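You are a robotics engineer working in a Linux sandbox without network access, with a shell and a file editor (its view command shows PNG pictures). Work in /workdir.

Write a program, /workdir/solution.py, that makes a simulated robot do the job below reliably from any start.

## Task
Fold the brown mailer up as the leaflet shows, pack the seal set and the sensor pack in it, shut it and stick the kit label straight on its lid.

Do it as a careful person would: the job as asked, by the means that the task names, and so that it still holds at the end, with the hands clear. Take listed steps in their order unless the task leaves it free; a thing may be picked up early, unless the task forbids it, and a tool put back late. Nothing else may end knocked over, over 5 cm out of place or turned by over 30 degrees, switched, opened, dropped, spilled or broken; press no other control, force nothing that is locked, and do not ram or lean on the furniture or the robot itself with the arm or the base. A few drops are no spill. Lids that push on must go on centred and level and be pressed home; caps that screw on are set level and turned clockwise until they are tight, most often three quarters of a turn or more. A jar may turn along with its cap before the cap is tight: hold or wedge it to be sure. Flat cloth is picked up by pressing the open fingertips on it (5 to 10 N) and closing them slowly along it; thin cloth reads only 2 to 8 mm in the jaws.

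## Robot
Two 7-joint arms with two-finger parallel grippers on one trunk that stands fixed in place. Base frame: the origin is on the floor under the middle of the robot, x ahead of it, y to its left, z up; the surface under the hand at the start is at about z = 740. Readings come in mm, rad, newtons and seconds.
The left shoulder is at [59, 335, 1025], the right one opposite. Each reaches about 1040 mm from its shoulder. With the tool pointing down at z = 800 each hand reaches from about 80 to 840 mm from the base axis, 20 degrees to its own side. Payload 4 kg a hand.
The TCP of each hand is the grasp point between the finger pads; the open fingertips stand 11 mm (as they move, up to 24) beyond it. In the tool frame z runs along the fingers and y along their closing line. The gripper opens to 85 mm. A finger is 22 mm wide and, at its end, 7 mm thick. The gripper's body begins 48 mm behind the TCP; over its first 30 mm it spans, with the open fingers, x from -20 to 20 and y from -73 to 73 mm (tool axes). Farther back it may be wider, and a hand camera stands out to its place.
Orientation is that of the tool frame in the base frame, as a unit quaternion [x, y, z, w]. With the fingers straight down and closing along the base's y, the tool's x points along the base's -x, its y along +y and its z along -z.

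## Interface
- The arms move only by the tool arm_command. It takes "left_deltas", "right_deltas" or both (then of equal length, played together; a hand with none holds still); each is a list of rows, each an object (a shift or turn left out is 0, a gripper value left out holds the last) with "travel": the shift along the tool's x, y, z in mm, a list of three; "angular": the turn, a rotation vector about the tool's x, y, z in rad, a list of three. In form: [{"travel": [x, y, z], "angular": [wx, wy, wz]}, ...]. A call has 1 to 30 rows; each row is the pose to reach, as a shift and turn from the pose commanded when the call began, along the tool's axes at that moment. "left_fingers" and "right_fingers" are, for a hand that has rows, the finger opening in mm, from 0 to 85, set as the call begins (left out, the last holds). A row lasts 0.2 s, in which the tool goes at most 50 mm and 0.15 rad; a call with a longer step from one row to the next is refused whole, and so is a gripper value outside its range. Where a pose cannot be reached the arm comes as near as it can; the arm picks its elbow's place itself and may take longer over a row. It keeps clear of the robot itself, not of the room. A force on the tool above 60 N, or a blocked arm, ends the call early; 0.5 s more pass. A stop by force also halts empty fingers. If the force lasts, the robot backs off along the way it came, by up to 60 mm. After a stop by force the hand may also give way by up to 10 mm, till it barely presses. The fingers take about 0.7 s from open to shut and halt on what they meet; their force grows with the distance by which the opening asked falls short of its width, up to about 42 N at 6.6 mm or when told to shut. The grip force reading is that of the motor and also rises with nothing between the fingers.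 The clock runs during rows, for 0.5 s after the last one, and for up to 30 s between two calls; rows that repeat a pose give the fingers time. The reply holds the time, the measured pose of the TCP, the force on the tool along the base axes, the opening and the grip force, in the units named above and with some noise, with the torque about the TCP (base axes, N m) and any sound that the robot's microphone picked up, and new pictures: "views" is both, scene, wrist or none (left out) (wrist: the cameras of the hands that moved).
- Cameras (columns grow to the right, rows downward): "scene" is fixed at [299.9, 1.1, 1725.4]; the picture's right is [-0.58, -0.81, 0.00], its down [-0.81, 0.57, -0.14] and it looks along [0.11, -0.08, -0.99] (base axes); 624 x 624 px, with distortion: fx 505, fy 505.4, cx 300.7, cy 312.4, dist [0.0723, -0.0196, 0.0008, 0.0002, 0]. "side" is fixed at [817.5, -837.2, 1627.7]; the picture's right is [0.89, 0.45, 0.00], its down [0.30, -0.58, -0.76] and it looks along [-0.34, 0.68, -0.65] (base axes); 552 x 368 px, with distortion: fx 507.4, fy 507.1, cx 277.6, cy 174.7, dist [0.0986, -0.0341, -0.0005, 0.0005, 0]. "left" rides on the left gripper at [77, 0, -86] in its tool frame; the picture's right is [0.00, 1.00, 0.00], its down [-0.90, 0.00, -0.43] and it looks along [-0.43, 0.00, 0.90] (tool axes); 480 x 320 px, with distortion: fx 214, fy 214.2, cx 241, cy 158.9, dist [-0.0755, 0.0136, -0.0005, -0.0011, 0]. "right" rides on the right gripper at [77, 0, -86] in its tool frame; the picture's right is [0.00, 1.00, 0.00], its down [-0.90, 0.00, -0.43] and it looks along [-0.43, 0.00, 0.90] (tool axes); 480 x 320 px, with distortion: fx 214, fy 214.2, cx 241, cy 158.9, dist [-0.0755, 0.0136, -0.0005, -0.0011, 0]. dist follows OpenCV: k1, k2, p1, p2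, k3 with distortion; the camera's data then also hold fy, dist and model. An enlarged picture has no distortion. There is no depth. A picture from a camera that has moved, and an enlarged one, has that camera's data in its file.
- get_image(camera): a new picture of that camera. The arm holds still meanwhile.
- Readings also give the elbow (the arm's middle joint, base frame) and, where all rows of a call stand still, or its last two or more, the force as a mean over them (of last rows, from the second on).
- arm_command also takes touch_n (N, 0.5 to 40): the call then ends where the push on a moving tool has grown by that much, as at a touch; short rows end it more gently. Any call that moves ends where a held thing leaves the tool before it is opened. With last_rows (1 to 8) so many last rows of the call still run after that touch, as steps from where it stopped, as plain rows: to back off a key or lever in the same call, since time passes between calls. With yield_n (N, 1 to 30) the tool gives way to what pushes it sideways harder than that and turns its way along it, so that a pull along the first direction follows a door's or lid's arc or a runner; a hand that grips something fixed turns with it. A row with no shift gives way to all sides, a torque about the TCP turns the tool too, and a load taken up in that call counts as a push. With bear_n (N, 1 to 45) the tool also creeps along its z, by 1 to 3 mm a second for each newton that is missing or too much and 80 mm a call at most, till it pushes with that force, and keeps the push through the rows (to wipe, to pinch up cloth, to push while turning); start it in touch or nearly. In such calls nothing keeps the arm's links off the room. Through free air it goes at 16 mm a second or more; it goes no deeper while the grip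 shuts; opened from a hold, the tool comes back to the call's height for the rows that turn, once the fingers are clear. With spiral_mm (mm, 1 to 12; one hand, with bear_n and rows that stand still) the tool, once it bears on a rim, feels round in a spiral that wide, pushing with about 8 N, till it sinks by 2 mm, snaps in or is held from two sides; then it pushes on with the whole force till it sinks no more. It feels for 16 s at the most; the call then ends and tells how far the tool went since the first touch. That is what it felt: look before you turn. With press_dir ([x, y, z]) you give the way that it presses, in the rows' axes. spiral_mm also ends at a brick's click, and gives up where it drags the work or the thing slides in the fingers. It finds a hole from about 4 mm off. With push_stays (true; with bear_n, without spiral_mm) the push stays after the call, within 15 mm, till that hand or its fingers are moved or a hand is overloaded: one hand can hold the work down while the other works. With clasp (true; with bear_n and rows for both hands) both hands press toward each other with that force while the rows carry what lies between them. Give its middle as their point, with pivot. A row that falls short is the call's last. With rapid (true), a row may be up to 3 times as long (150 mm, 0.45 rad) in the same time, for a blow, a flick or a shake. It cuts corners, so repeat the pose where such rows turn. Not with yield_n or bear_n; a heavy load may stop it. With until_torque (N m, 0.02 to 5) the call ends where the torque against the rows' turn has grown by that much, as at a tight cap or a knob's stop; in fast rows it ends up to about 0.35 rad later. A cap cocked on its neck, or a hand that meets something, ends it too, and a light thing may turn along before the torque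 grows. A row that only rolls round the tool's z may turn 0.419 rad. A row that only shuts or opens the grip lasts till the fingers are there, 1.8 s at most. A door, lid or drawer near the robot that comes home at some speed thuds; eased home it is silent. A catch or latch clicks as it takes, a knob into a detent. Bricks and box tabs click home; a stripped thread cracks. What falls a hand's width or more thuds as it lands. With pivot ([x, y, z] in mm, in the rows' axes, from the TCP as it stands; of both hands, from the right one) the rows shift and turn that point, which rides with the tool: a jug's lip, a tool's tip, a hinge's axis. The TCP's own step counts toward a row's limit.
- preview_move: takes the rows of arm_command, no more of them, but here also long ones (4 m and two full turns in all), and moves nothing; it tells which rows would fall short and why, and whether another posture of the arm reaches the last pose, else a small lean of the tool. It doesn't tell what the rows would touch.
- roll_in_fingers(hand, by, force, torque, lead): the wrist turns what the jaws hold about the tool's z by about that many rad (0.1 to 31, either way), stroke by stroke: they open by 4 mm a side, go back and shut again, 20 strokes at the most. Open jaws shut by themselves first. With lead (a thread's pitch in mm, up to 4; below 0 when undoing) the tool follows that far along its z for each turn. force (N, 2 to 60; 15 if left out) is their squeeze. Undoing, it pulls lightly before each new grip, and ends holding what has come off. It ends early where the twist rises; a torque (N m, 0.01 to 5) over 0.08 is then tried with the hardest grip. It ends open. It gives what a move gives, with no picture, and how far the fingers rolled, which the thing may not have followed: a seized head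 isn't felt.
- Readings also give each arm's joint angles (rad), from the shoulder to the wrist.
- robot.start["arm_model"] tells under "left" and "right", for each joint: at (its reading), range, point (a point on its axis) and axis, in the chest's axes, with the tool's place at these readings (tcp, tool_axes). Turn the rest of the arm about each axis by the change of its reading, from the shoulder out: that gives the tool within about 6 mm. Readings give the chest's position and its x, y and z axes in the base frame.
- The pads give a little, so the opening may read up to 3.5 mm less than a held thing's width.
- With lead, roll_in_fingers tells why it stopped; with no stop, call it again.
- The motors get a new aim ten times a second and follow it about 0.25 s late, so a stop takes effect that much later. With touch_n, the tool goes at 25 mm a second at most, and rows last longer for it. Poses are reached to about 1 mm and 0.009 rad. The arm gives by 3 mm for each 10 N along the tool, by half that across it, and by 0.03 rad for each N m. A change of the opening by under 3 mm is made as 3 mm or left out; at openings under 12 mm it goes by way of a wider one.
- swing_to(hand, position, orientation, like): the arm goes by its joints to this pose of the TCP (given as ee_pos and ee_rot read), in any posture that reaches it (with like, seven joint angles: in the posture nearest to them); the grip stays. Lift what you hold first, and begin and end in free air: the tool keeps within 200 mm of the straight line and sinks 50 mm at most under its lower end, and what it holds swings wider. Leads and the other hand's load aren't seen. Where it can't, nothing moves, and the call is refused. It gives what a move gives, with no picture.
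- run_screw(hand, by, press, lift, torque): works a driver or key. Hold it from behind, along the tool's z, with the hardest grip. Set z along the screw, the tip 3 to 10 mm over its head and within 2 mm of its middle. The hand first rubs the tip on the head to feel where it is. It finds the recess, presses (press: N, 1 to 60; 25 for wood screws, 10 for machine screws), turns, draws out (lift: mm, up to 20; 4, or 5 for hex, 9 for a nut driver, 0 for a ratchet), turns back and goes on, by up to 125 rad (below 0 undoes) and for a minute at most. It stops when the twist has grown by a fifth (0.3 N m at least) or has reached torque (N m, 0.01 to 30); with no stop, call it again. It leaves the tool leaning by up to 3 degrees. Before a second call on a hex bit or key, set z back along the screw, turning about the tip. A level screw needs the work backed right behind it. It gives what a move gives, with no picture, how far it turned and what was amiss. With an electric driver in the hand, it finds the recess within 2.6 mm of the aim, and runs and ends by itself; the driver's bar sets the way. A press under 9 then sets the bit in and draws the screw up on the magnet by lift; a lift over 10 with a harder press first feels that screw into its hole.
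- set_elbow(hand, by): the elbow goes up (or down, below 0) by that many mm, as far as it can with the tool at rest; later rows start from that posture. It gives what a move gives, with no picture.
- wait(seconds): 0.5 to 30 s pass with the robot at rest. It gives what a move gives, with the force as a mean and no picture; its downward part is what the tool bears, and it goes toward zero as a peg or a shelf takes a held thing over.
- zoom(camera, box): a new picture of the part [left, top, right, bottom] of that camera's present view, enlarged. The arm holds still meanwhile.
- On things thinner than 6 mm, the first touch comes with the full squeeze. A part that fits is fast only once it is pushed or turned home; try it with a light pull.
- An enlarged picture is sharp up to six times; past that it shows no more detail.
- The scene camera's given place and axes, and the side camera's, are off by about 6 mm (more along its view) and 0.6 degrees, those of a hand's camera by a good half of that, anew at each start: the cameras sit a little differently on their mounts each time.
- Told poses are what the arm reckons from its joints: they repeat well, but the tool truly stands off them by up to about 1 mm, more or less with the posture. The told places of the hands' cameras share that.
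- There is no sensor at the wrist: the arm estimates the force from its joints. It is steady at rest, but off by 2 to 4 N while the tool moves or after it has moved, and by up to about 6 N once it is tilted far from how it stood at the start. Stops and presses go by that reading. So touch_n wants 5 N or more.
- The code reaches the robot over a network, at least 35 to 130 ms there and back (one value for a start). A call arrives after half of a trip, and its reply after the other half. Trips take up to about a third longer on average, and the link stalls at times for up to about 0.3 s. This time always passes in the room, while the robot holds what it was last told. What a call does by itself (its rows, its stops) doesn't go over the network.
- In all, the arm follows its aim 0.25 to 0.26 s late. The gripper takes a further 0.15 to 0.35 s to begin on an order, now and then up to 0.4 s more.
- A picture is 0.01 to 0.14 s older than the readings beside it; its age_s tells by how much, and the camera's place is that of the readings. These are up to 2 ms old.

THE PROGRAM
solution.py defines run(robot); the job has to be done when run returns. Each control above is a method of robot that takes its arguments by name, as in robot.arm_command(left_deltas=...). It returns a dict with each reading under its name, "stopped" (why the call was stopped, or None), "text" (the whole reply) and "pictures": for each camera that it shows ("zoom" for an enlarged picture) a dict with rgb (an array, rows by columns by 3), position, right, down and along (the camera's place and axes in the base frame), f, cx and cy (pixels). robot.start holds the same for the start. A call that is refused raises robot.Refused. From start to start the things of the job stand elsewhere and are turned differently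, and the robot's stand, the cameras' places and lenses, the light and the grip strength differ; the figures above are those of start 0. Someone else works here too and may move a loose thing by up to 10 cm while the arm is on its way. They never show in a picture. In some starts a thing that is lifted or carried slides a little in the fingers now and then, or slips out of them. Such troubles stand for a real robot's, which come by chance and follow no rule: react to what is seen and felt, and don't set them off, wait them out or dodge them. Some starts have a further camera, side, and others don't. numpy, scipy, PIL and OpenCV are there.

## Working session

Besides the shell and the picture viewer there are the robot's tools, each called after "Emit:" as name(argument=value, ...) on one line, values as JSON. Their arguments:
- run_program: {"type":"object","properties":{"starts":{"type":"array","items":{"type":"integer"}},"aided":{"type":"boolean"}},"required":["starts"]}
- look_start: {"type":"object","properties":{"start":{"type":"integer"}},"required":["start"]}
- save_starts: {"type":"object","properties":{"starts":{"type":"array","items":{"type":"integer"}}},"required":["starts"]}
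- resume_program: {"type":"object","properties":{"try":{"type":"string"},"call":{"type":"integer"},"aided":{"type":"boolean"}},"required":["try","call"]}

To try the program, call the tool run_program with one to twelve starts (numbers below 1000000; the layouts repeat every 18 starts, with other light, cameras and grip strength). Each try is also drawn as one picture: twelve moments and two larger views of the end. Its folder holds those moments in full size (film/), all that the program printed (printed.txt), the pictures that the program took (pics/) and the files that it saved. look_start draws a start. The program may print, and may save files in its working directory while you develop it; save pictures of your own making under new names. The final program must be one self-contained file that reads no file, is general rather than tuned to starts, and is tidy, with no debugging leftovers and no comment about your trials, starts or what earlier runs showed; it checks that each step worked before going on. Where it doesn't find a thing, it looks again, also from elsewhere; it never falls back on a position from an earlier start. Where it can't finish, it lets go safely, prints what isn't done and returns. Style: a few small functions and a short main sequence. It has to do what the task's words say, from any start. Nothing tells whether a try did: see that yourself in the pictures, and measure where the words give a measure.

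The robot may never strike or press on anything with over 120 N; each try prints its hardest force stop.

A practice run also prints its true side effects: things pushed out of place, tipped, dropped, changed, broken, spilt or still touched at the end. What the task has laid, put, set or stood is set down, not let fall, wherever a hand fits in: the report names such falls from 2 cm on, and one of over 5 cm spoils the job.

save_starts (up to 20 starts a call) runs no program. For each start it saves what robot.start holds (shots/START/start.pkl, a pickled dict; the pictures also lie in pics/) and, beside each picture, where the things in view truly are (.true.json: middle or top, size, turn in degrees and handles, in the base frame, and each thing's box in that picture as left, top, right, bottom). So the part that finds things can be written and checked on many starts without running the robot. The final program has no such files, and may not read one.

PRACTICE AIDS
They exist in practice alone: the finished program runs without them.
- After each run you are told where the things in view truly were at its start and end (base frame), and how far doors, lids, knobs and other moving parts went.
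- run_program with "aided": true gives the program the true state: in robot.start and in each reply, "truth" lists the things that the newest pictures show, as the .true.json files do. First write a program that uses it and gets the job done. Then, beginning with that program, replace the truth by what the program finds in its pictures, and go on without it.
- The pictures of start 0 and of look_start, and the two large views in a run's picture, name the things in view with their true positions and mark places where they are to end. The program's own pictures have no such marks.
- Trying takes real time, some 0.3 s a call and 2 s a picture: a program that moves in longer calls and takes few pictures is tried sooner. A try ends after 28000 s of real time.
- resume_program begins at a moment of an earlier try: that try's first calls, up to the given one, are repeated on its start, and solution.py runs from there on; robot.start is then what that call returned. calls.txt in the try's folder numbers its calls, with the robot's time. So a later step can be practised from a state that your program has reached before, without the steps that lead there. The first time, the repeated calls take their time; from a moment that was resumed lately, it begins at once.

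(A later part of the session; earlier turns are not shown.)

Emit:
run_program(starts=[152,153,154,155,156,157,158,159,160,161,162,168])

```text
start 152: the program ran to its end; ended at 836 s after 464 calls; force stops 0; side effects: none; picture: runs/097_start152/film.png
truly, at the start (base frame, mm): brown mailer middle [366.0, 74.0, 741.0], turned -89.0 degrees; seal set middle [653.0, 215.0, 748.0], turned 74.0 degrees; brown mailer inside top [370.0, 74.0, 743.0], turned -89.0 degrees; sensor pack middle [493.0, 295.0, 748.0], turned -128.0 degrees; kit label middle [525.0, -258.0, 815.0], turned -95.0 degrees; brown mailer right lid wing middle [526.0, -21.0, 741.0], turned to 0.0 degrees (shut 90.0, open 0.0); label dispenser middle [610.0, -265.0, 797.0], turned -95.0 degrees; brown mailer right back ear middle [446.0, -32.0, 741.0], turned to 0.0 degrees (shut 90.0, open 0.0); brown mailer right inner wall middle [368.0, -106.0, 741.0], turned to -0.0 degrees (shut 90.0, open 0.0); brown mailer right wall top middle [368.0, -75.0, 741.0], turned to -0.0 degrees (shut 90.0, open 0.0); brown mailer right outer wall middle [367.0, -43.0, 741.0], turned to -0.0 degrees (shut 90.0, open 0.0); brown mailer lid middle [524.0, 76.0, 741.0], turned to -0.0 degrees (shut 90.0, open 0.0); brown mailer left inner wall middle [363.0, 254.0, 741.0], turned to -0.0 degrees (shut 90.0, open 0.0); brown mailer tuck flap middle [599.0, 77.0, 741.0], turned to -0.0 degrees (shut 90.0, open 0.0); brown mailer back wall middle [446.0, 75.0, 741.0], turned to -0.0 degrees (shut 90.0, open 0.0); brown mailer left back ear middle [443.0, 183.0, 741.0], turned to 0.0 degrees (shut 90.0, open 0.0)
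truly, at the end (base frame, mm): brown mailer middle [423.0, 91.0, 741.0], turned -85.0 degrees; seal set middle [425.0, 63.0, 751.0], turned 6.0 degrees; brown mailer inside top [427.0, 92.0, 743.0], turned -85.0 degrees; sensor pack middle [420.0, 132.0, 751.0], turned -176.0 degrees; kit label middle [425.0, 69.0, 798.0], turned -85.0 degrees; brown mailer right wall top middle [430.0, 6.0, 799.0], turned to 82.0 degrees (shut 90.0, open 0.0); brown mailer left wall top middle [416.0, 176.0, 799.0], turned to 80.6 degrees (shut 90.0, open 0.0); brown mailer right outer wall middle [430.0, 3.0, 770.0], turned to 89.6 degrees (shut 90.0, open 0.0); brown mailer left outer wall middle [416.0, 179.0, 770.0], turned to 89.6 degrees (shut 90.0, open 0.0); label dispenser middle [610.0, -265.0, 797.0], turned -95.0 degrees; brown mailer right inner wall middle [430.0, 10.0, 772.0], turned to 97.2 degrees (shut 90.0, open 0.0); brown mailer left inner wall middle [416.0, 172.0, 772.0], turned to 98.6 degrees (shut 90.0, open 0.0); brown mailer right front ear middle [401.0, 4.0, 769.0], turned to 89.4 degrees (shut 90.0, open 0.0); brown mailer left front ear middle [387.0, 174.0, 769.0], turned to 89.4 degrees (shut 90.0, open 0.0); brown mailer right back ear middle [458.0, 9.0, 768.0], turned to 89.5 degrees (shut 90.0, open 0.0); brown mailer left back ear middle [444.0, 178.0, 768.0], turned to 89.5 degrees (shut 90.0, open 0.0)
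truly, parts that move: brown mailer right lid wing turns from 90 (shut) to 0 (open) degrees: 0 at the start, 0 to 172 on the way, 102.8 at the end; brown mailer right back ear turns from 90 (shut) to 0 (open) degrees: 0 at the start, -39.9 to 172 on the way, 89.5 at the end; brown mailer right inner wall turns from 90 (shut) to 0 (open) degrees: -0 at the start, -0 to 130.3 on the way, 97.2 at the end; brown mailer right wall top turns from 90 (shut) to 0 (open) degrees: -0 at the start, -2.3 to 84.7 on the way, 82 at the end; brown mailer right outer wall turns from 90 (shut) to 0 (open) degrees: -0 at the start, -1.2 to 90.5 on the way, 89.6 at the end; brown mailer lid turns from 90 (shut) to 0 (open) degrees: -0 at the start, -2.7 to 91.5 on the way, 91.5 at the end; brown mailer left inner wall turns from 90 (shut) to 0 (open) degrees: -0 at the start, -0 to 109.1 on the way, 98.6 at the end; brown mailer tuck flap turns from 90 (shut) to 0 (open) degrees: -0 at the start, -0 to 116 on the way, 88 at the end

start 153: the program ran to its end; ended at 866 s after 488 calls; force stops 0; side effects: none; picture: runs/097_start153/film.png
truly, at the start (base frame, mm): brown mailer middle [436.0, -105.0, 741.0], turned -83.0 degrees; seal set middle [527.0, 307.0, 748.0], turned -28.0 degrees; brown mailer inside top [440.0, -105.0, 743.0], turned -83.0 degrees; sensor pack middle [298.0, 138.0, 748.0], turned 33.0 degrees; kit label middle [617.0, -364.0, 815.0], turned -115.0 degrees; brown mailer right wall top middle [454.0, -253.0, 741.0], turned to -0.0 degrees (shut 90.0, open 0.0); brown mailer right outer wall middle [450.0, -221.0, 741.0], turned to -0.0 degrees (shut 90.0, open 0.0); brown mailer right back ear middle [527.0, -202.0, 741.0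], turned to 0.0 degrees (shut 90.0, open 0.0); brown mailer right inner wall middle [458.0, -284.0, 741.0], turned to -0.0 degrees (shut 90.0, open 0.0); brown mailer left inner wall middle [414.0, 73.0, 741.0], turned to -0.0 degrees (shut 90.0, open 0.0); brown mailer right front ear middle [371.0, -221.0, 741.0], turned to -0.0 degrees (shut 90.0, open 0.0); brown mailer right lid wing middle [605.0, -183.0, 741.0], turned to 0.0 degrees (shut 90.0, open 0.0); brown mailer left wall top middle [418.0, 42.0, 741.0], turned to -0.0 degrees (shut 90.0, open 0.0); brown mailer back wall middle [516.0, -96.0, 741.0], turned to -0.0 degrees (shut 90.0, open 0.0); brown mailer left back ear middle [501.0, 11.0, 741.0], turned to 0.0 degrees (shut 90.0, open 0.0); brown mailer left outer wall middle [422.0, 11.0, 741.0], turned to -0.0 degrees (shut 90.0, open 0.0)
truly, at the end (base frame, mm): brown mailer middle [419.0, 91.0, 741.0], turned -87.0 degrees; seal set middle [426.0, 63.0, 751.0], turned 3.0 degrees; brown mailer inside top [423.0, 91.0, 743.0], turned -87.0 degrees; sensor pack middle [419.0, 130.0, 751.0], turned 4.0 degrees; kit label middle [421.0, 70.0, 798.0], turned -87.0 degrees; brown mailer left wall top middle [414.0, 176.0, 799.0], turned to 78.4 degrees (shut 90.0, open 0.0); brown mailer right wall top middle [424.0, 6.0, 800.0], turned to 73.9 degrees (shut 90.0, open 0.0); brown mailer left outer wall middle [414.0, 179.0, 770.0], turned to 89.6 degrees (shut 90.0, open 0.0); brown mailer right outer wall middle [424.0, 3.0, 770.0], turned to 89.7 degrees (shut 90.0, open 0.0); brown mailer left inner wall middle [415.0, 172.0, 772.0], turned to 100.7 degrees (shut 90.0, open 0.0); brown mailer right inner wall middle [424.0, 10.0, 773.0],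 turned to 105.1 degrees (shut 90.0, open 0.0); brown mailer left front ear middle [385.0, 174.0, 769.0], turned to 89.5 degrees (shut 90.0, open 0.0); brown mailer left back ear middle [443.0, 178.0, 768.0], turned to 89.5 degrees (shut 90.0, open 0.0); brown mailer right front ear middle [395.0, 4.0, 769.0], turned to 89.5 degrees (shut 90.0, open 0.0); brown mailer right back ear middle [453.0, 8.0, 768.0], turned to 89.5 degrees (shut 90.0, open 0.0); brown mailer left lid wing middle [416.0, 163.0, 776.0], turned to 103.1 degrees (shut 90.0, open 0.0)
truly, parts that move: brown mailer right wall top turns from 90 (shut) to 0 (open) degrees: -0 at the start, -2.1 to 79.9 on the way, 73.9 at the end; brown mailer right outer wall turns from 90 (shut) to 0 (open) degrees: -0 at the start, -1.3 to 90.5 on the way, 89.7 at the end; brown mailer right back ear turns from 90 (shut) to 0 (open) degrees: 0 at the start, -45.6 to 167.9 on the way, 89.5 at the end; brown mailer right inner wall turns from 90 (shut) to 0 (open) degrees: -0 at the start, -0 to 132.4 on the way, 105.1 at the end; brown mailer left inner wall turns from 90 (shut) to 0 (open) degrees: -0 at the start, -0 to 138.4 on the way, 100.7 at the end; brown mailer right front ear turns from 90 (shut) to 0 (open) degrees: -0 at the start, -50.3 to 168.4 on the way, 89.5 at the end; brown mailer right lid wing turns from 90 (shut) to 0 (open) degrees: 0 at the start, 0 to 172 on the way, 102.7 at the end; brown mailer left wall top turns from 90 (shut) to 0 (open) degrees: -0 at the start, -0.4 to 80.9 on the way, 78.4 at the end

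start 154: the program ran to its end; ended at 846 s after 462 calls; force stops 0; side effects: none; picture: runs/097_start154/film.png
truly, at the start (base frame, mm): brown mailer middle [414.0, -71.0, 741.0], turned -108.0 degrees; seal set middle [517.0, 258.0, 748.0], turned -35.0 degrees; brown mailer inside top [418.0, -72.0, 743.0], turned -108.0 degrees; sensor pack middle [589.0, 106.0, 748.0], turned -73.0 degrees; kit label middle [459.0, -290.0, 815.0], turned -112.0 degrees; brown mailer left inner wall middle [471.0, 100.0, 741.0], turned to -0.0 degrees (shut 90.0, open 0.0); brown mailer left wall top middle [461.0, 70.0, 741.0], turned to -0.0 degrees (shut 90.0, open 0.0); brown mailer right back ear middle [455.0, -198.0, 741.0], turned to 0.0 degrees (shut 90.0, open 0.0); brown mailer right outer wall middle [377.0, -182.0, 741.0], turned to -0.0 degrees (shut 90.0, open 0.0); brown mailer right wall top middle [367.0, -212.0, 741.0], turned to -0.0 degrees (shut 90.0, open 0.0); brown mailer back wall middle [490.0, -96.0, 741.0], turned to -0.0 degrees (shut 90.0, open 0.0); brown mailer left outer wall middle [451.0, 40.0, 741.0], turned to -0.0 degrees (shut 90.0, open 0.0); brown mailer right inner wall middle [358.0, -242.0, 741.0], turned to -0.0 degrees (shut 90.0, open 0.0); brown mailer right lid wing middle [534.0, -214.0, 741.0], turned to 0.0 degrees (shut 90.0, open 0.0); brown mailer left front ear middle [374.0, 56.0, 741.0], turned to -0.0 degrees (shut 90.0, open 0.0); label dispenser middle [538.0, -322.0, 797.0], turned -112.0 degrees
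truly, at the end (base frame, mm): brown mailer middle [419.0, 90.0, 741.0], turned -87.0 degrees; seal set middle [421.0, 61.0, 751.0], turned 2.0 degrees; brown mailer inside top [423.0, 90.0, 743.0], turned -87.0 degrees; sensor pack middle [419.0, 130.0, 751.0], turned -179.0 degrees; kit label middle [420.0, 69.0, 798.0], turned -87.0 degrees; brown mailer left wall top middle [415.0, 175.0, 799.0], turned to 81.1 degrees (shut 90.0, open 0.0); brown mailer right wall top middle [423.0, 5.0, 799.0], turned to 82.2 degrees (shut 90.0, open 0.0); label dispenser middle [538.0, -322.0, 797.0], turned -112.0 degrees; brown mailer left outer wall middle [415.0, 178.0, 770.0], turned to 89.6 degrees (shut 90.0, open 0.0); brown mailer right outer wall middle [423.0, 2.0, 770.0], turned to 89.6 degrees (shut 90.0, open 0.0); brown mailer left inner wall middle [415.0, 171.0, 772.0], turned to 98.1 degrees (shut 90.0, open 0.0); brown mailer right inner wall middle [423.0, 9.0, 772.0], turned to 97.0 degrees (shut 90.0, open 0.0); brown mailer left front ear middle [386.0, 174.0, 769.0], turned to 89.4 degrees (shut 90.0, open 0.0); brown mailer left back ear middle [444.0, 176.0, 768.0], turned to 89.5 degrees (shut 90.0, open 0.0); brown mailer right front ear middle [394.0, 4.0, 769.0], turned to 89.4 degrees (shut 90.0, open 0.0); brown mailer right back ear middle [452.0, 6.0, 768.0], turned to 89.5 degrees (shut 90.0, open 0.0)
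truly, parts that move: brown mailer left inner wall turns from 90 (shut) to 0 (open) degrees: -0 at the start, -0 to 101.2 on the way, 98.1 at the end; brown mailer left wall top turns from 90 (shut) to 0 (open) degrees: -0 at the start, -0.4 to 87.8 on the way, 81.1 at the end; brown mailer right back ear turns from 90 (shut) to 0 (open) degrees: 0 at the start, -45.5 to 169.3 on the way, 89.5 at the end; brown mailer right outer wall turns from 90 (shut) to 0 (open) degrees: -0 at the start, -1.3 to 90.5 on the way, 89.6 at the end; brown mailer right wall top turns from 90 (shut) to 0 (open) degrees: -0 at the start, -0.8 to 85.1 on the way, 82.2 at the end; brown mailer back wall turns from 90 (shut) to 0 (open) degrees: -0 at the start, -1.3 to 155.8 on the way, 91.1 at the end; brown mailer left outer wall turns from 90 (shut) to 0 (open) degrees: -0 at the start, -3.5 to 90.4 on the way, 89.6 at the end; brown mailer right inner wall turns from 90 (shut) to 0 (open) degrees: -0 at the start, -0 to 116.8 on the way, 97 at the end

start 155: the program ran to its end; ended at 895 s after 467 calls; force stops 0; side effects: none; picture: runs/097_start155/film.png
truly, at the start (base frame, mm): brown mailer middle [386.0, 19.0, 741.0], turned -60.0 degrees; seal set middle [483.0, 281.0, 748.0], turned -77.0 degrees; brown mailer inside top [390.0, 21.0, 743.0], turned -60.0 degrees; sensor pack middle [389.0, 263.0, 748.0], turned -52.0 degrees; kit label middle [615.0, -271.0, 815.0], turned -104.0 degrees; brown mailer right inner wall middle [477.0, -136.0, 741.0], turned to -0.0 degrees (shut 90.0, open 0.0); brown mailer right wall top middle [462.0, -109.0, 741.0], turned to -0.0 degrees (shut 90.0, open 0.0); brown mailer right back ear middle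 [509.0, -33.0, 741.0], turned to 0.0 degrees (shut 90.0, open 0.0); brown mailer right outer wall middle [446.0, -82.0, 741.0], turned to -0.0 degrees (shut 90.0, open 0.0); brown mailer right lid wing middle [573.0, 15.0, 741.0], turned to 0.0 degrees (shut 90.0, open 0.0); brown mailer left lid wing middle [474.0, 184.0, 741.0], turned to 0.0 degrees (shut 90.0, open 0.0); brown mailer right front ear middle [373.0, -113.0, 741.0], turned to -0.0 degrees (shut 90.0, open 0.0); brown mailer tuck flap middle [588.0, 137.0, 741.0], turned to -0.0 degrees (shut 90.0, open 0.0); brown mailer back wall middle [456.0, 60.0, 741.0], turned to -0.0 degrees (shut 90.0, open 0.0); brown mailer lid middle [523.0, 100.0, 741.0], turned to -0.0 degrees (shut 90.0, open 0.0); label dispenser middle [697.0, -291.0, 797.0], turned -104.0 degrees
truly, at the end (base frame, mm): brown mailer middle [420.0, 88.0, 741.0], turned -88.0 degrees; seal set middle [427.0, 61.0, 751.0], turned -175.0 degrees; brown mailer inside top [424.0, 89.0, 743.0], turned -88.0 degrees; sensor pack middle [425.0, 128.0, 751.0], turned 3.0 degrees; kit label middle [420.0, 67.0, 798.0], turned -87.0 degrees; brown mailer right wall top middle [423.0, 3.0, 799.0], turned to 76.3 degrees (shut 90.0, open 0.0); brown mailer left wall top middle [416.0, 174.0, 799.0], turned to 80.5 degrees (shut 90.0, open 0.0); brown mailer right outer wall middle [423.0, 0.0, 770.0], turned to 89.7 degrees (shut 90.0, open 0.0); brown mailer left outer wall middle [416.0, 177.0, 770.0], turned to 89.6 degrees (shut 90.0, open 0.0); brown mailer right inner wall middle [423.0, 7.0, 772.0], turned to 102.8 degrees (shut 90.0, open 0.0); brown mailer right front ear middle [394.0, 2.0, 769.0], turned to 89.5 degrees (shut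 90.0, open 0.0); brown mailer right back ear middle [452.0, 5.0, 768.0], turned to 89.5 degrees (shut 90.0, open 0.0); brown mailer left inner wall middle [416.0, 170.0, 772.0], turned to 98.7 degrees (shut 90.0, open 0.0); brown mailer right lid wing middle [424.0, 16.0, 776.0], turned to 102.8 degrees (shut 90.0, open 0.0); brown mailer left front ear middle [387.0, 172.0, 769.0], turned to 89.4 degrees (shut 90.0, open 0.0); brown mailer left back ear middle [444.0, 175.0, 768.0], turned to 89.5 degrees (shut 90.0, open 0.0)
truly, parts that move: brown mailer right inner wall turns from 90 (shut) to 0 (open) degrees: -0 at the start, -0 to 131.1 on the way, 102.8 at the end; brown mailer right wall top turns from 90 (shut) to 0 (open) degrees: -0 at the start, -2.5 to 80.5 on the way, 76.3 at the end; brown mailer right back ear turns from 90 (shut) to 0 (open) degrees: 0 at the start, -45.6 to 171.3 on the way, 89.5 at the end; brown mailer right outer wall turns from 90 (shut) to 0 (open) degrees: -0 at the start, -1.3 to 90.5 on the way, 89.7 at the end; brown mailer right lid wing turns from 90 (shut) to 0 (open) degrees: 0 at the start, 0 to 172 on the way, 102.8 at the end; brown mailer left lid wing turns from 90 (shut) to 0 (open) degrees: 0 at the start, 0 to 172 on the way, 103.1 at the end; brown mailer right front ear turns from 90 (shut) to 0 (open) degrees: -0 at the start, -47.9 to 171.2 on the way, 89.5 at the end; brown mailer tuck flap turns from 90 (shut) to 0 (open) degrees: -0 at the start, -0 to 116 on the way, 88 at the end

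start 156: the program ran to its end; ended at 863 s after 452 calls; force stops 0; side effects: none; picture: runs/097_start156/film.png
truly, at the start (base frame, mm): brown mailer middle [366.0, -30.0, 741.0], turned -100.0 degrees; seal set middle [544.0, 318.0, 748.0], turned 38.0 degrees; brown mailer inside top [370.0, -30.0, 743.0], turned -100.0 degrees; sensor pack middle [576.0, 161.0, 748.0], turned 102.0 degrees; kit label middle [505.0, -324.0, 815.0], turned -120.0 degrees; brown mailer right lid wing middle [506.0, -153.0, 741.0], turned to 0.0 degrees (shut 90.0, open 0.0); brown mailer left inner wall middle [397.0, 148.0, 741.0], turned to -0.0 degrees (shut 90.0, open 0.0); brown mailer right back ear middle [425.0, -149.0, 741.0], turned to 0.0 degrees (shut 90.0, open 0.0); label dispenser middle [579.0, -366.0, 797.0], turned -120.0 degrees; brown mailer left wall top middle [391.0, 117.0, 741.0], turned to -0.0 degrees (shut 90.0, open 0.0); brown mailer lid middle [522.0, -57.0, 741.0], turned to -0.0 degrees (shut 90.0, open 0.0); brown mailer tuck flap middle [596.0, -69.0, 741.0], turned to -0.0 degrees (shut 90.0, open 0.0); brown mailer left back ear middle [462.0, 63.0, 741.0], turned to 0.0 degrees (shut 90.0, open 0.0); brown mailer left outer wall middle [386.0, 86.0, 741.0], turned to -0.0 degrees (shut 90.0, open 0.0); brown mailer back wall middle [445.0, -43.0, 741.0], turned to -0.0 degrees (shut 90.0, open 0.0); brown mailer right wall top middle [341.0, -176.0, 741.0], turned to -0.0 degrees (shut 90.0, open 0.0)
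truly, at the end (base frame, mm): brown mailer middle [423.0, 92.0, 741.0], turned -86.0 degrees; seal set middle [426.0, 63.0, 751.0], turned 4.0 degrees; brown mailer inside top [427.0, 92.0, 743.0], turned -86.0 degrees; sensor pack middle [423.0, 132.0, 751.0], turned 2.0 degrees; kit label middle [427.0, 73.0, 798.0], turned -87.0 degrees; brown mailer left wall top middle [417.0, 177.0, 799.0], turned to 82.3 degrees (shut 90.0, open 0.0); brown mailer right wall top middle [428.0, 7.0, 799.0], turned to 75.8 degrees (shut 90.0, open 0.0); brown mailer left outer wall middle [417.0, 180.0, 770.0], turned to 89.6 degrees (shut 90.0, open 0.0); brown mailer right outer wall middle [428.0, 4.0, 770.0], turned to 89.7 degrees (shut 90.0, open 0.0); brown mailer right inner wall middle [428.0, 11.0, 772.0], turned to 103.3 degrees (shut 90.0, open 0.0); brown mailer left inner wall middle [418.0, 173.0, 772.0], turned to 96.9 degrees (shut 90.0, open 0.0); brown mailer left front ear middle [388.0, 175.0, 769.0], turned to 89.4 degrees (shut 90.0, open 0.0); brown mailer left back ear middle [446.0, 179.0, 768.0], turned to 89.5 degrees (shut 90.0, open 0.0); brown mailer right front ear middle [399.0, 5.0, 769.0], turned to 89.5 degrees (shut 90.0, open 0.0); brown mailer right back ear middle [456.0, 9.0, 768.0], turned to 89.5 degrees (shut 90.0, open 0.0); brown mailer left lid wing middle [419.0, 164.0, 776.0], turned to 103.1 degrees (shut 90.0, open 0.0)
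truly, parts that move: brown mailer right lid wing turns from 90 (shut) to 0 (open) degrees: 0 at the start, 0 to 172 on the way, 102.8 at the end; brown mailer left inner wall turns from 90 (shut) to 0 (open) degrees: -0 at the start, -0 to 106.2 on the way, 96.9 at the end; brown mailer right back ear turns from 90 (shut) to 0 (open) degrees: 0 at the start, -44.1 to 169.1 on the way, 89.5 at the end; brown mailer left wall top turns from 90 (shut) to 0 (open) degrees: -0 at the start, -0.4 to 98.3 on the way, 82.3 at the end; brown mailer lid turns from 90 (shut) to 0 (open) degrees: -0 at the start, -4.7 to 91.5 on the way, 91.5 at the end; brown mailer tuck flap turns from 90 (shut) to 0 (open) degrees: -0 at the start, -0 to 116 on the way, 88 at the end; brown mailer left back ear turns from 90 (shut) to 0 (open) degrees: 0 at the start, -44.1 to 172 on the way, 89.5 at the end; brown mailer left outer wall turns from 90 (shut) to 0 (open) degrees: -0 at the start, -3.5 to 90.4 on the way, 89.6 at the end

start 157: the program ran to its end; ended at 872 s after 461 calls; force stops 0; side effects: none; picture: runs/097_start157/film.png
truly, at the start (base frame, mm): brown mailer middle [456.0, 98.0, 741.0], turned -106.0 degrees; seal set middle [349.0, 331.0, 748.0], turned -130.0 degrees; brown mailer inside top [460.0, 96.0, 743.0], turned -106.0 degrees; sensor pack middle [536.0, 360.0, 748.0], turned 51.0 degrees; kit label middle [416.0, -305.0, 815.0], turned -76.0 degrees; brown mailer right inner wall middle [407.0, -76.0, 741.0], turned to -0.0 degrees (shut 90.0, open 0.0); brown mailer right wall top middle [416.0, -46.0, 741.0], turned to -0.0 degrees (shut 90.0, open 0.0); brown mailer right outer wall middle [424.0, -15.0, 741.0],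 turned to -0.0 degrees (shut 90.0, open 0.0); brown mailer right front ear middle [351.0, 16.0, 741.0], turned to -0.0 degrees (shut 90.0, open 0.0); brown mailer left inner wall middle [505.0, 271.0, 741.0], turned to -0.0 degrees (shut 90.0, open 0.0); brown mailer right back ear middle [502.0, -27.0, 741.0], turned to 0.0 degrees (shut 90.0, open 0.0); brown mailer left wall top middle [497.0, 241.0, 741.0], turned to -0.0 degrees (shut 90.0, open 0.0); brown mailer front wall middle [379.0, 119.0, 741.0], turned to 0.0 degrees (shut 90.0, open 0.0); brown mailer left front ear middle [410.0, 222.0, 741.0], turned to -0.0 degrees (shut 90.0, open 0.0); brown mailer left outer wall middle [488.0, 210.0, 741.0], turned to -0.0 degrees (shut 90.0, open 0.0); brown mailer back wall middle [533.0, 76.0, 741.0], turned to -0.0 degrees (shut 90.0, open 0.0)
truly, at the end (base frame, mm): brown mailer middle [416.0, 92.0, 741.0], turned -87.0 degrees; seal set middle [419.0, 63.0, 751.0], turned -176.0 degrees; brown mailer inside top [420.0, 92.0, 743.0], turned -87.0 degrees; sensor pack middle [418.0, 133.0, 751.0], turned 1.0 degrees; kit label middle [417.0, 70.0, 798.0], turned -86.0 degrees; label dispenser middle [499.0, -284.0, 797.0], turned -76.0 degrees; brown mailer left wall top middle [412.0, 177.0, 799.0], turned to 81.4 degrees (shut 90.0, open 0.0); brown mailer right wall top middle [420.0, 6.0, 799.0], turned to 89.4 degrees (shut 90.0, open 0.0); brown mailer left outer wall middle [412.0, 180.0, 770.0], turned to 89.6 degrees (shut 90.0, open 0.0); brown mailer right outer wall middle [420.0, 3.0, 770.0], turned to 89.5 degrees (shut 90.0, open 0.0); brown mailer left inner wall middle [412.0, 173.0, 772.0], turned to 97.8 degrees (shut 90.0, open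 0.0); brown mailer left front ear middle [383.0, 175.0, 769.0], turned to 89.4 degrees (shut 90.0, open 0.0); brown mailer right inner wall middle [420.0, 10.0, 771.0], turned to 89.9 degrees (shut 90.0, open 0.0); brown mailer left back ear middle [440.0, 178.0, 768.0], turned to 89.5 degrees (shut 90.0, open 0.0); brown mailer right front ear middle [391.0, 5.0, 769.0], turned to 89.4 degrees (shut 90.0, open 0.0); brown mailer left lid wing middle [414.0, 164.0, 776.0], turned to 103.1 degrees (shut 90.0, open 0.0)
truly, parts that move: brown mailer right inner wall turns from 90 (shut) to 0 (open) degrees: -0 at the start, -0 to 133.6 on the way, 89.9 at the end; brown mailer right wall top turns from 90 (shut) to 0 (open) degrees: -0 at the start, -2.6 to 93.7 on the way, 89.4 at the end; brown mailer right outer wall turns from 90 (shut) to 0 (open) degrees: -0 at the start, -1.2 to 90.5 on the way, 89.5 at the end; brown mailer right front ear turns from 90 (shut) to 0 (open) degrees: -0 at the start, -57.4 to 168.4 on the way, 89.4 at the end; brown mailer left inner wall turns from 90 (shut) to 0 (open) degrees: -0 at the start, -0 to 108.6 on the way, 97.8 at the end; brown mailer right back ear turns from 90 (shut) to 0 (open) degrees: 0 at the start, -41.3 to 170.3 on the way, 89.4 at the end; brown mailer left wall top turns from 90 (shut) to 0 (open) degrees: -0 at the start, -0.4 to 98.2 on the way, 81.4 at the end; brown mailer front wall turns from 90 (shut) to 0 (open) degrees: 0 at the start, 0 to 156.1 on the way, 89.3 at the end

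start 158: the program ran to its end; ended at 869 s after 465 calls; force stops 0; side effects: none; picture: runs/097_start158/film.png
truly, at the start (base frame, mm): brown mailer middle [376.0, 1.0, 741.0], turned -119.0 degrees; seal set middle [381.0, 303.0, 748.0], turned -138.0 degrees; brown mailer inside top [379.0, -1.0, 743.0], turned -119.0 degrees; sensor pack middle [609.0, 104.0, 748.0], turned -146.0 degrees; kit label middle [499.0, -378.0, 815.0], turned -72.0 degrees; label dispenser middle [580.0, -353.0, 797.0], turned -72.0 degrees; brown mailer right lid wing middle [468.0, -161.0, 741.0], turned to 0.0 degrees (shut 90.0, open 0.0); brown mailer left inner wall middle [463.0, 159.0, 741.0], turned to -0.0 degrees (shut 90.0, open 0.0); brown mailer left wall top middle [448.0, 131.0, 741.0], turned to -0.0 degrees (shut 90.0, open 0.0); brown mailer right back ear middle [393.0, -131.0, 741.0], turned to 0.0 degrees (shut 90.0, open 0.0); brown mailer left outer wall middle [432.0, 104.0, 741.0], turned to -0.0 degrees (shut 90.0, open 0.0); brown mailer tuck flap middle [580.0, -111.0, 741.0], turned to -0.0 degrees (shut 90.0, open 0.0); brown mailer lid middle [515.0, -75.0, 741.0], turned to -0.0 degrees (shut 90.0, open 0.0); brown mailer left back ear middle [497.0, 57.0, 741.0], turned to 0.0 degrees (shut 90.0, open 0.0); brown mailer left front ear middle [359.0, 133.0, 741.0], turned to -0.0 degrees (shut 90.0, open 0.0); brown mailer back wall middle [446.0, -38.0, 741.0], turned to -0.0 degrees (shut 90.0, open 0.0)
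truly, at the end (base frame, mm): brown mailer middle [422.0, 91.0, 741.0], turned -87.0 degrees; seal set middle [420.0, 60.0, 751.0], turned -177.0 degrees; brown mailer inside top [426.0, 91.0, 743.0], turned -87.0 degrees; sensor pack middle [418.0, 131.0, 751.0], turned -178.0 degrees; kit label middle [427.0, 70.0, 798.0], turned -86.0 degrees; brown mailer right wall top middle [427.0, 6.0, 799.0], turned to 79.8 degrees (shut 90.0, open 0.0); brown mailer left wall top middle [417.0, 176.0, 799.0], turned to 83.1 degrees (shut 90.0, open 0.0); brown mailer right outer wall middle [427.0, 2.0, 770.0], turned to 89.6 degrees (shut 90.0, open 0.0); brown mailer left outer wall middle [417.0, 179.0, 770.0], turned to 89.5 degrees (shut 90.0, open 0.0); brown mailer right inner wall middle [427.0, 9.0, 772.0], turned to 99.4 degrees (shut 90.0, open 0.0); brown mailer left inner wall middle [417.0, 172.0, 772.0], turned to 96.1 degrees (shut 90.0, open 0.0); brown mailer right front ear middle [398.0, 4.0, 769.0], turned to 89.4 degrees (shut 90.0, open 0.0); brown mailer left front ear middle [388.0, 174.0, 769.0], turned to 89.4 degrees (shut 90.0, open 0.0); brown mailer left back ear middle [446.0, 177.0, 768.0], turned to 89.5 degrees (shut 90.0, open 0.0); brown mailer right back ear middle [455.0, 7.0, 768.0], turned to 89.5 degrees (shut 90.0, open 0.0); brown mailer right lid wing middle [427.0, 18.0, 776.0], turned to 102.7 degrees (shut 90.0, open 0.0)
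truly, parts that move: brown mailer right lid wing turns from 90 (shut) to 0 (open) degrees: 0 at the start, 0 to 172 on the way, 102.7 at the end; brown mailer left inner wall turns from 90 (shut) to 0 (open) degrees: -0 at the start, -0.1 to 108.5 on the way, 96.1 at the end; brown mailer left wall top turns from 90 (shut) to 0 (open) degrees: -0 at the start, -0.5 to 98.6 on the way, 83.1 at the end; brown mailer right back ear turns from 90 (shut) to 0 (open) degrees: 0 at the start, -45.9 to 171.6 on the way, 89.5 at the end; brown mailer left outer wall turns from 90 (shut) to 0 (open) degrees: -0 at the start, -3.6 to 90.4 on the way, 89.5 at the end; brown mailer tuck flap turns from 90 (shut) to 0 (open) degrees: -0 at the start, -0 to 116 on the way, 88 at the end; brown mailer lid turns from 90 (shut) to 0 (open) degrees: -0 at the start, -5.6 to 91.5 on the way, 91.5 at the end; brown mailer left back ear turns from 90 (shut) to 0 (open) degrees: 0 at the start, -45.9 to 168.6 on the way, 89.5 at the end

start 159: the program ran to its end; ended at 878 s after 469 calls; force stops 0; side effects: none; picture: runs/097_start159/film.png
truly, at the start (base frame, mm): brown mailer middle [472.0, -23.0, 741.0], turned -107.0 degrees; seal set middle [434.0, 320.0, 748.0], turned -65.0 degrees; brown mailer inside top [476.0, -24.0, 743.0], turned -107.0 degrees; sensor pack middle [668.0, 178.0, 748.0], turned 58.0 degrees; kit label middle [580.0, -322.0, 815.0], turned -102.0 degrees; brown mailer left inner wall middle [524.0, 150.0, 741.0], turned to -0.0 degrees (shut 90.0, open 0.0); brown mailer left wall top middle [515.0, 120.0, 741.0], turned to -0.0 degrees (shut 90.0, open 0.0); brown mailer right back ear middle [517.0, -148.0, 741.0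], turned to 0.0 degrees (shut 90.0, open 0.0); brown mailer right lid wing middle [597.0, -162.0, 741.0], turned to 0.0 degrees (shut 90.0, open 0.0); brown mailer right outer wall middle [439.0, -135.0, 741.0], turned to -0.0 degrees (shut 90.0, open 0.0); brown mailer left front ear middle [428.0, 103.0, 741.0], turned to -0.0 degrees (shut 90.0, open 0.0); brown mailer right wall top middle [430.0, -165.0, 741.0], turned to -0.0 degrees (shut 90.0, open 0.0); brown mailer left outer wall middle [506.0, 89.0, 741.0], turned to -0.0 degrees (shut 90.0, open 0.0); brown mailer right inner wall middle [421.0, -195.0, 741.0], turned to -0.0 degrees (shut 90.0, open 0.0); brown mailer back wall middle [549.0, -46.0, 741.0], turned to -0.0 degrees (shut 90.0, open 0.0); brown mailer lid middle [624.0, -68.0, 741.0], turned to -0.0 degrees (shut 90.0, open 0.0)
truly, at the end (base frame, mm): brown mailer middle [414.0, 91.0, 741.0], turned -89.0 degrees; seal set middle [413.0, 61.0, 751.0], turned -178.0 degrees; brown mailer inside top [418.0, 91.0, 743.0], turned -89.0 degrees; sensor pack middle [418.0, 131.0, 751.0], turned 0.0 degrees; kit label middle [415.0, 69.0, 798.0], turned -88.0 degrees; brown mailer left wall top middle [413.0, 176.0, 799.0], turned to 83.1 degrees (shut 90.0, open 0.0); brown mailer right wall top middle [416.0, 6.0, 798.0], turned to 91.0 degrees (shut 90.0, open 0.0); brown mailer right outer wall middle [416.0, 2.0, 770.0], turned to 89.5 degrees (shut 90.0, open 0.0); brown mailer left outer wall middle [413.0, 179.0, 770.0], turned to 89.5 degrees (shut 90.0, open 0.0); brown mailer left inner wall middle [413.0, 172.0, 772.0], turned to 96.1 degrees (shut 90.0, open 0.0); brown mailer right inner wall middle [416.0, 9.0, 771.0], turned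 to 88.3 degrees (shut 90.0, open 0.0); brown mailer right front ear middle [387.0, 5.0, 769.0], turned to 89.4 degrees (shut 90.0, open 0.0); brown mailer left front ear middle [383.0, 175.0, 769.0], turned to 89.4 degrees (shut 90.0, open 0.0); brown mailer left back ear middle [441.0, 176.0, 768.0], turned to 89.5 degrees (shut 90.0, open 0.0); brown mailer right back ear middle [445.0, 6.0, 768.0], turned to 89.4 degrees (shut 90.0, open 0.0); brown mailer right lid wing middle [417.0, 18.0, 776.0], turned to 102.9 degrees (shut 90.0, open 0.0)
truly, parts that move: brown mailer left inner wall turns from 90 (shut) to 0 (open) degrees: -0 at the start, -0 to 139.8 on the way, 96.1 at the end; brown mailer left wall top turns from 90 (shut) to 0 (open) degrees: -0 at the start, -0.4 to 85.8 on the way, 83.1 at the end; brown mailer right back ear turns from 90 (shut) to 0 (open) degrees: 0 at the start, -41.5 to 169.9 on the way, 89.4 at the end; brown mailer right lid wing turns from 90 (shut) to 0 (open) degrees: 0 at the start, 0 to 172 on the way, 102.9 at the end; brown mailer right outer wall turns from 90 (shut) to 0 (open) degrees: -0 at the start, -1.3 to 90.5 on the way, 89.5 at the end; brown mailer left front ear turns from 90 (shut) to 0 (open) degrees: -0 at the start, -50 to 166.5 on the way, 89.4 at the end; brown mailer right wall top turns from 90 (shut) to 0 (open) degrees: -0 at the start, -1.6 to 94.7 on the way, 91 at the end; brown mailer left outer wall turns from 90 (shut) to 0 (open) degrees: -0 at the start, -3.6 to 90.6 on the way, 89.5 at the end

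start 160: the program ran to its end; ended at 844 s after 462 calls; force stops 0; side effects: none; picture: runs/097_start160/film.png
truly, at the start (base frame, mm): brown mailer middle [490.0, 165.0, 741.0], turned -102.0 degrees; seal set middle [579.0, 488.0, 748.0], turned -169.0 degrees; brown mailer inside top [494.0, 164.0, 743.0], turned -102.0 degrees; sensor pack middle [739.0, 391.0, 748.0], turned -7.0 degrees; kit label middle [566.0, -307.0, 815.0], turned -87.0 degrees; brown mailer left inner wall middle [527.0, 341.0, 741.0], turned to -0.0 degrees (shut 90.0, open 0.0); brown mailer left wall top middle [521.0, 311.0, 741.0], turned to -0.0 degrees (shut 90.0, open 0.0); brown mailer left outer wall middle [514.0, 279.0, 741.0], turned to -0.0 degrees (shut 90.0, open 0.0); brown mailer left front ear middle [435.0, 286.0, 741.0], turned to -0.0 degrees (shut 90.0, open 0.0); brown mailer left back ear middle [589.0, 254.0, 741.0], turned to 0.0 degrees (shut 90.0, open 0.0); brown mailer right inner wall middle [453.0, -11.0, 741.0], turned to -0.0 degrees (shut 90.0, open 0.0); brown mailer right wall top middle [459.0, 19.0, 741.0], turned to -0.0 degrees (shut 90.0, open 0.0); brown mailer right front ear middle [391.0, 76.0, 741.0], turned to -0.0 degrees (shut 90.0, open 0.0); brown mailer right outer wall middle [466.0, 51.0, 741.0], turned to -0.0 degrees (shut 90.0, open 0.0); brown mailer front wall middle [412.0, 181.0, 741.0], turned to 0.0 degrees (shut 90.0, open 0.0); brown mailer left lid wing middle [665.0, 228.0, 741.0], turned to 0.0 degrees (shut 90.0, open 0.0)
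truly, at the end (base frame, mm): brown mailer middle [417.0, 92.0, 741.0], turned -87.0 degrees; seal set middle [425.0, 64.0, 751.0], turned -178.0 degrees; brown mailer inside top [421.0, 93.0, 743.0], turned -87.0 degrees; sensor pack middle [417.0, 133.0, 751.0], turned 2.0 degrees; kit label middle [418.0, 68.0, 798.0], turned -87.0 degrees; brown mailer right wall top middle [422.0, 7.0, 799.0], turned to 75.1 degrees (shut 90.0, open 0.0); brown mailer left wall top middle [412.0, 177.0, 799.0], turned to 85.2 degrees (shut 90.0, open 0.0); brown mailer right outer wall middle [422.0, 4.0, 770.0], turned to 89.7 degrees (shut 90.0, open 0.0); brown mailer left outer wall middle [411.0, 181.0, 770.0], turned to 89.5 degrees (shut 90.0, open 0.0); brown mailer right inner wall middle [421.0, 11.0, 773.0], turned to 103.9 degrees (shut 90.0, open 0.0); brown mailer left inner wall middle [412.0, 174.0, 771.0], turned to 94.1 degrees (shut 90.0, open 0.0); brown mailer right front ear middle [392.0, 6.0, 769.0], turned to 89.5 degrees (shut 90.0, open 0.0); brown mailer left front ear middle [382.0, 176.0, 769.0], turned to 89.4 degrees (shut 90.0, open 0.0); brown mailer left back ear middle [440.0, 179.0, 768.0], turned to 89.5 degrees (shut 90.0, open 0.0); brown mailer right back ear middle [450.0, 9.0, 768.0], turned to 89.5 degrees (shut 90.0, open 0.0); brown mailer right lid wing middle [422.0, 20.0, 776.0], turned to 102.8 degrees (shut 90.0, open 0.0)
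truly, parts that move: brown mailer left inner wall turns from 90 (shut) to 0 (open) degrees: -0 at the start, -0 to 95.3 on the way, 94.1 at the end; brown mailer left wall top turns from 90 (shut) to 0 (open) degrees: -0 at the start, -0.4 to 98.3 on the way, 85.2 at the end; brown mailer left outer wall turns from 90 (shut) to 0 (open) degrees: -0 at the start, -3.6 to 90.2 on the way, 89.5 at the end; brown mailer left front ear turns from 90 (shut) to 0 (open) degrees: -0 at the start, -55.6 to 165.4 on the way, 89.4 at the end; brown mailer left back ear turns from 90 (shut) to 0 (open) degrees: 0 at the start, -39.5 to 171.3 on the way, 89.5 at the end; brown mailer right inner wall turns from 90 (shut) to 0 (open) degrees: -0 at the start, -0 to 130.2 on the way, 103.9 at the end; brown mailer right wall top turns from 90 (shut) to 0 (open) degrees: -0 at the start, -2.3 to 80.5 on the way, 75.1 at the end; brown mailer right front ear turns from 90 (shut) to 0 (open) degrees: -0 at the start, -55.6 to 170.1 on the way, 89.5 at the end

start 161: the program ran to its end; ended at 855 s after 453 calls; force stops 0; side effects: none; picture: runs/097_start161/film.png
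truly, at the start (base frame, mm): brown mailer middle [333.0, 135.0, 741.0], turned -114.0 degrees; seal set middle [328.0, 446.0, 748.0], turned 61.0 degrees; brown mailer inside top [337.0, 134.0, 743.0], turned -114.0 degrees; sensor pack middle [561.0, 332.0, 748.0], turned -119.0 degrees; kit label middle [390.0, -220.0, 815.0], turned -72.0 degrees; brown mailer right back ear middle [362.0, 6.0, 741.0], turned to 0.0 degrees (shut 90.0, open 0.0); brown mailer right lid wing middle [440.0, -18.0, 741.0], turned to 0.0 degrees (shut 90.0, open 0.0); brown mailer right outer wall middle [286.0, 28.0, 741.0], turned to -0.0 degrees (shut 90.0, open 0.0); brown mailer right wall top middle [274.0, -1.0, 741.0], turned to -0.0 degrees (shut 90.0, open 0.0); brown mailer right inner wall middle [261.0, -29.0, 741.0], turned to -0.0 degrees (shut 90.0, open 0.0); brown mailer back wall middle [407.0, 103.0, 741.0], turned to -0.0 degrees (shut 90.0, open 0.0); brown mailer lid middle [478.0, 72.0, 741.0], turned to -0.0 degrees (shut 90.0, open 0.0); label dispenser middle [471.0, -194.0, 797.0], turned -72.0 degrees; brown mailer right front ear middle [218.0, 68.0, 741.0], turned to -0.0 degrees (shut 90.0, open 0.0); brown mailer tuck flap middle [547.0, 42.0, 741.0], turned to -0.0 degrees (shut 90.0, open 0.0); brown mailer front wall middle [260.0, 167.0, 741.0], turned to 0.0 degrees (shut 90.0, open 0.0)
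truly, at the end (base frame, mm): brown mailer middle [405.0, 154.0, 741.0], turned -88.0 degrees; seal set middle [410.0, 125.0, 751.0], turned 4.0 degrees; brown mailer inside top [409.0, 154.0, 743.0], turned -88.0 degrees; sensor pack middle [409.0, 193.0, 751.0], turned -178.0 degrees; kit label middle [408.0, 134.0, 798.0], turned -88.0 degrees; label dispenser middle [471.0, -194.0, 797.0], turned -72.0 degrees; brown mailer left wall top middle [403.0, 239.0, 799.0], turned to 80.9 degrees (shut 90.0, open 0.0); brown mailer right wall top middle [408.0, 69.0, 799.0], turned to 79.7 degrees (shut 90.0, open 0.0); brown mailer left outer wall middle [402.0, 243.0, 770.0], turned to 89.6 degrees (shut 90.0, open 0.0); brown mailer right outer wall middle [408.0, 66.0, 770.0], turned to 89.6 degrees (shut 90.0, open 0.0); brown mailer left inner wall middle [403.0, 236.0, 772.0], turned to 98.3 degrees (shut 90.0, open 0.0); brown mailer left front ear middle [373.0, 238.0, 769.0], turned to 89.4 degrees (shut 90.0, open 0.0); brown mailer left back ear middle [431.0, 240.0, 768.0], turned to 89.5 degrees (shut 90.0, open 0.0); brown mailer right inner wall middle [408.0, 73.0, 772.0], turned to 99.4 degrees (shut 90.0, open 0.0); brown mailer right front ear middle [379.0, 68.0, 769.0], turned to 89.4 degrees (shut 90.0, open 0.0); brown mailer left lid wing middle [404.0, 227.0, 776.0], turned to 103.1 degrees (shut 90.0, open 0.0)
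truly, parts that move: brown mailer right back ear turns from 90 (shut) to 0 (open) degrees: 0 at the start, -48.8 to 167.2 on the way, 89.5 at the end; brown mailer right lid wing turns from 90 (shut) to 0 (open) degrees: 0 at the start, 0 to 172 on the way, 102.8 at the end; brown mailer right outer wall turns from 90 (shut) to 0 (open) degrees: -0 at the start, -1.3 to 90.3 on the way, 89.6 at the end; brown mailer right wall top turns from 90 (shut) to 0 (open) degrees: -0 at the start, -0.8 to 85.7 on the way, 79.7 at the end; brown mailer right inner wall turns from 90 (shut) to 0 (open) degrees: -0 at the start, -0 to 109.5 on the way, 99.4 at the end; brown mailer back wall turns from 90 (shut) to 0 (open) degrees: -0 at the start, -1.3 to 156.9 on the way, 91.1 at the end; brown mailer lid turns from 90 (shut) to 0 (open) degrees: -0 at the start, -7.7 to 91.5 on the way, 91.5 at the end; brown mailer right front ear turns from 90 (shut) to 0 (open) degrees: -0 at the start, -69.5 to 171.1 on the way, 89.4 at the end

start 162: the program ran to its end; ended at 903 s after 479 calls; force stops 0; side effects: none; picture: runs/097_start162/film.png
truly, at the start (base frame, mm): brown mailer middle [368.0, -28.0, 741.0], turned -108.0 degrees; seal set middle [571.0, 192.0, 748.0], turned -169.0 degrees; brown mailer inside top [371.0, -29.0, 743.0], turned -108.0 degrees; sensor pack middle [469.0, 273.0, 748.0], turned 141.0 degrees; kit label middle [508.0, -305.0, 815.0], turned -79.0 degrees; brown mailer left inner wall middle [424.0, 142.0, 741.0], turned to -0.0 degrees (shut 90.0, open 0.0); brown mailer left wall top middle [415.0, 113.0, 741.0], turned to -0.0 degrees (shut 90.0, open 0.0); brown mailer left back ear middle [476.0, 49.0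, 741.0], turned to 0.0 degrees (shut 90.0, open 0.0); brown mailer left outer wall middle [405.0, 83.0, 741.0], turned to -0.0 degrees (shut 90.0, open 0.0); brown mailer left lid wing middle [549.0, 14.0, 741.0], turned to 0.0 degrees (shut 90.0, open 0.0); brown mailer left front ear middle [327.0, 99.0, 741.0], turned to -0.0 degrees (shut 90.0, open 0.0); brown mailer right back ear middle [408.0, -155.0, 741.0], turned to 0.0 degrees (shut 90.0, open 0.0); brown mailer right lid wing middle [488.0, -171.0, 741.0], turned to 0.0 degrees (shut 90.0, open 0.0); brown mailer right wall top middle [321.0, -169.0, 741.0], turned to -0.0 degrees (shut 90.0, open 0.0); brown mailer right outer wall middle [331.0, -139.0, 741.0], turned to -0.0 degrees (shut 90.0, open 0.0); leaflet middle [783.0, 58.0, 873.0], turned -86.0 degrees
truly, at the end (base frame, mm): brown mailer middle [412.0, 88.0, 741.0], turned -90.0 degrees; seal set middle [412.0, 60.0, 751.0], turned -180.0 degrees; brown mailer inside top [416.0, 88.0, 743.0], turned -90.0 degrees; sensor pack middle [411.0, 129.0, 751.0], turned 178.0 degrees; kit label middle [411.0, 67.0, 798.0], turned -90.0 degrees; brown mailer right wall top middle [412.0, 3.0, 799.0], turned to 78.6 degrees (shut 90.0, open 0.0); brown mailer left wall top middle [411.0, 173.0, 799.0], turned to 80.8 degrees (shut 90.0, open 0.0); brown mailer right outer wall middle [412.0, 0.0, 770.0], turned to 89.6 degrees (shut 90.0, open 0.0); brown mailer left outer wall middle [411.0, 177.0, 770.0], turned to 89.6 degrees (shut 90.0, open 0.0); brown mailer right inner wall middle [412.0, 7.0, 772.0], turned to 100.5 degrees (shut 90.0, open 0.0); brown mailer right front ear middle [383.0, 3.0, 769.0], turned to 89.5 degrees (shut 90.0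, open 0.0); brown mailer right back ear middle [441.0, 3.0, 768.0], turned to 89.5 degrees (shut 90.0, open 0.0); brown mailer left inner wall middle [411.0, 170.0, 772.0], turned to 98.3 degrees (shut 90.0, open 0.0); brown mailer right lid wing middle [413.0, 16.0, 776.0], turned to 102.8 degrees (shut 90.0, open 0.0); brown mailer left front ear middle [382.0, 173.0, 769.0], turned to 89.4 degrees (shut 90.0, open 0.0); brown mailer left back ear middle [440.0, 174.0, 768.0], turned to 89.5 degrees (shut 90.0, open 0.0)
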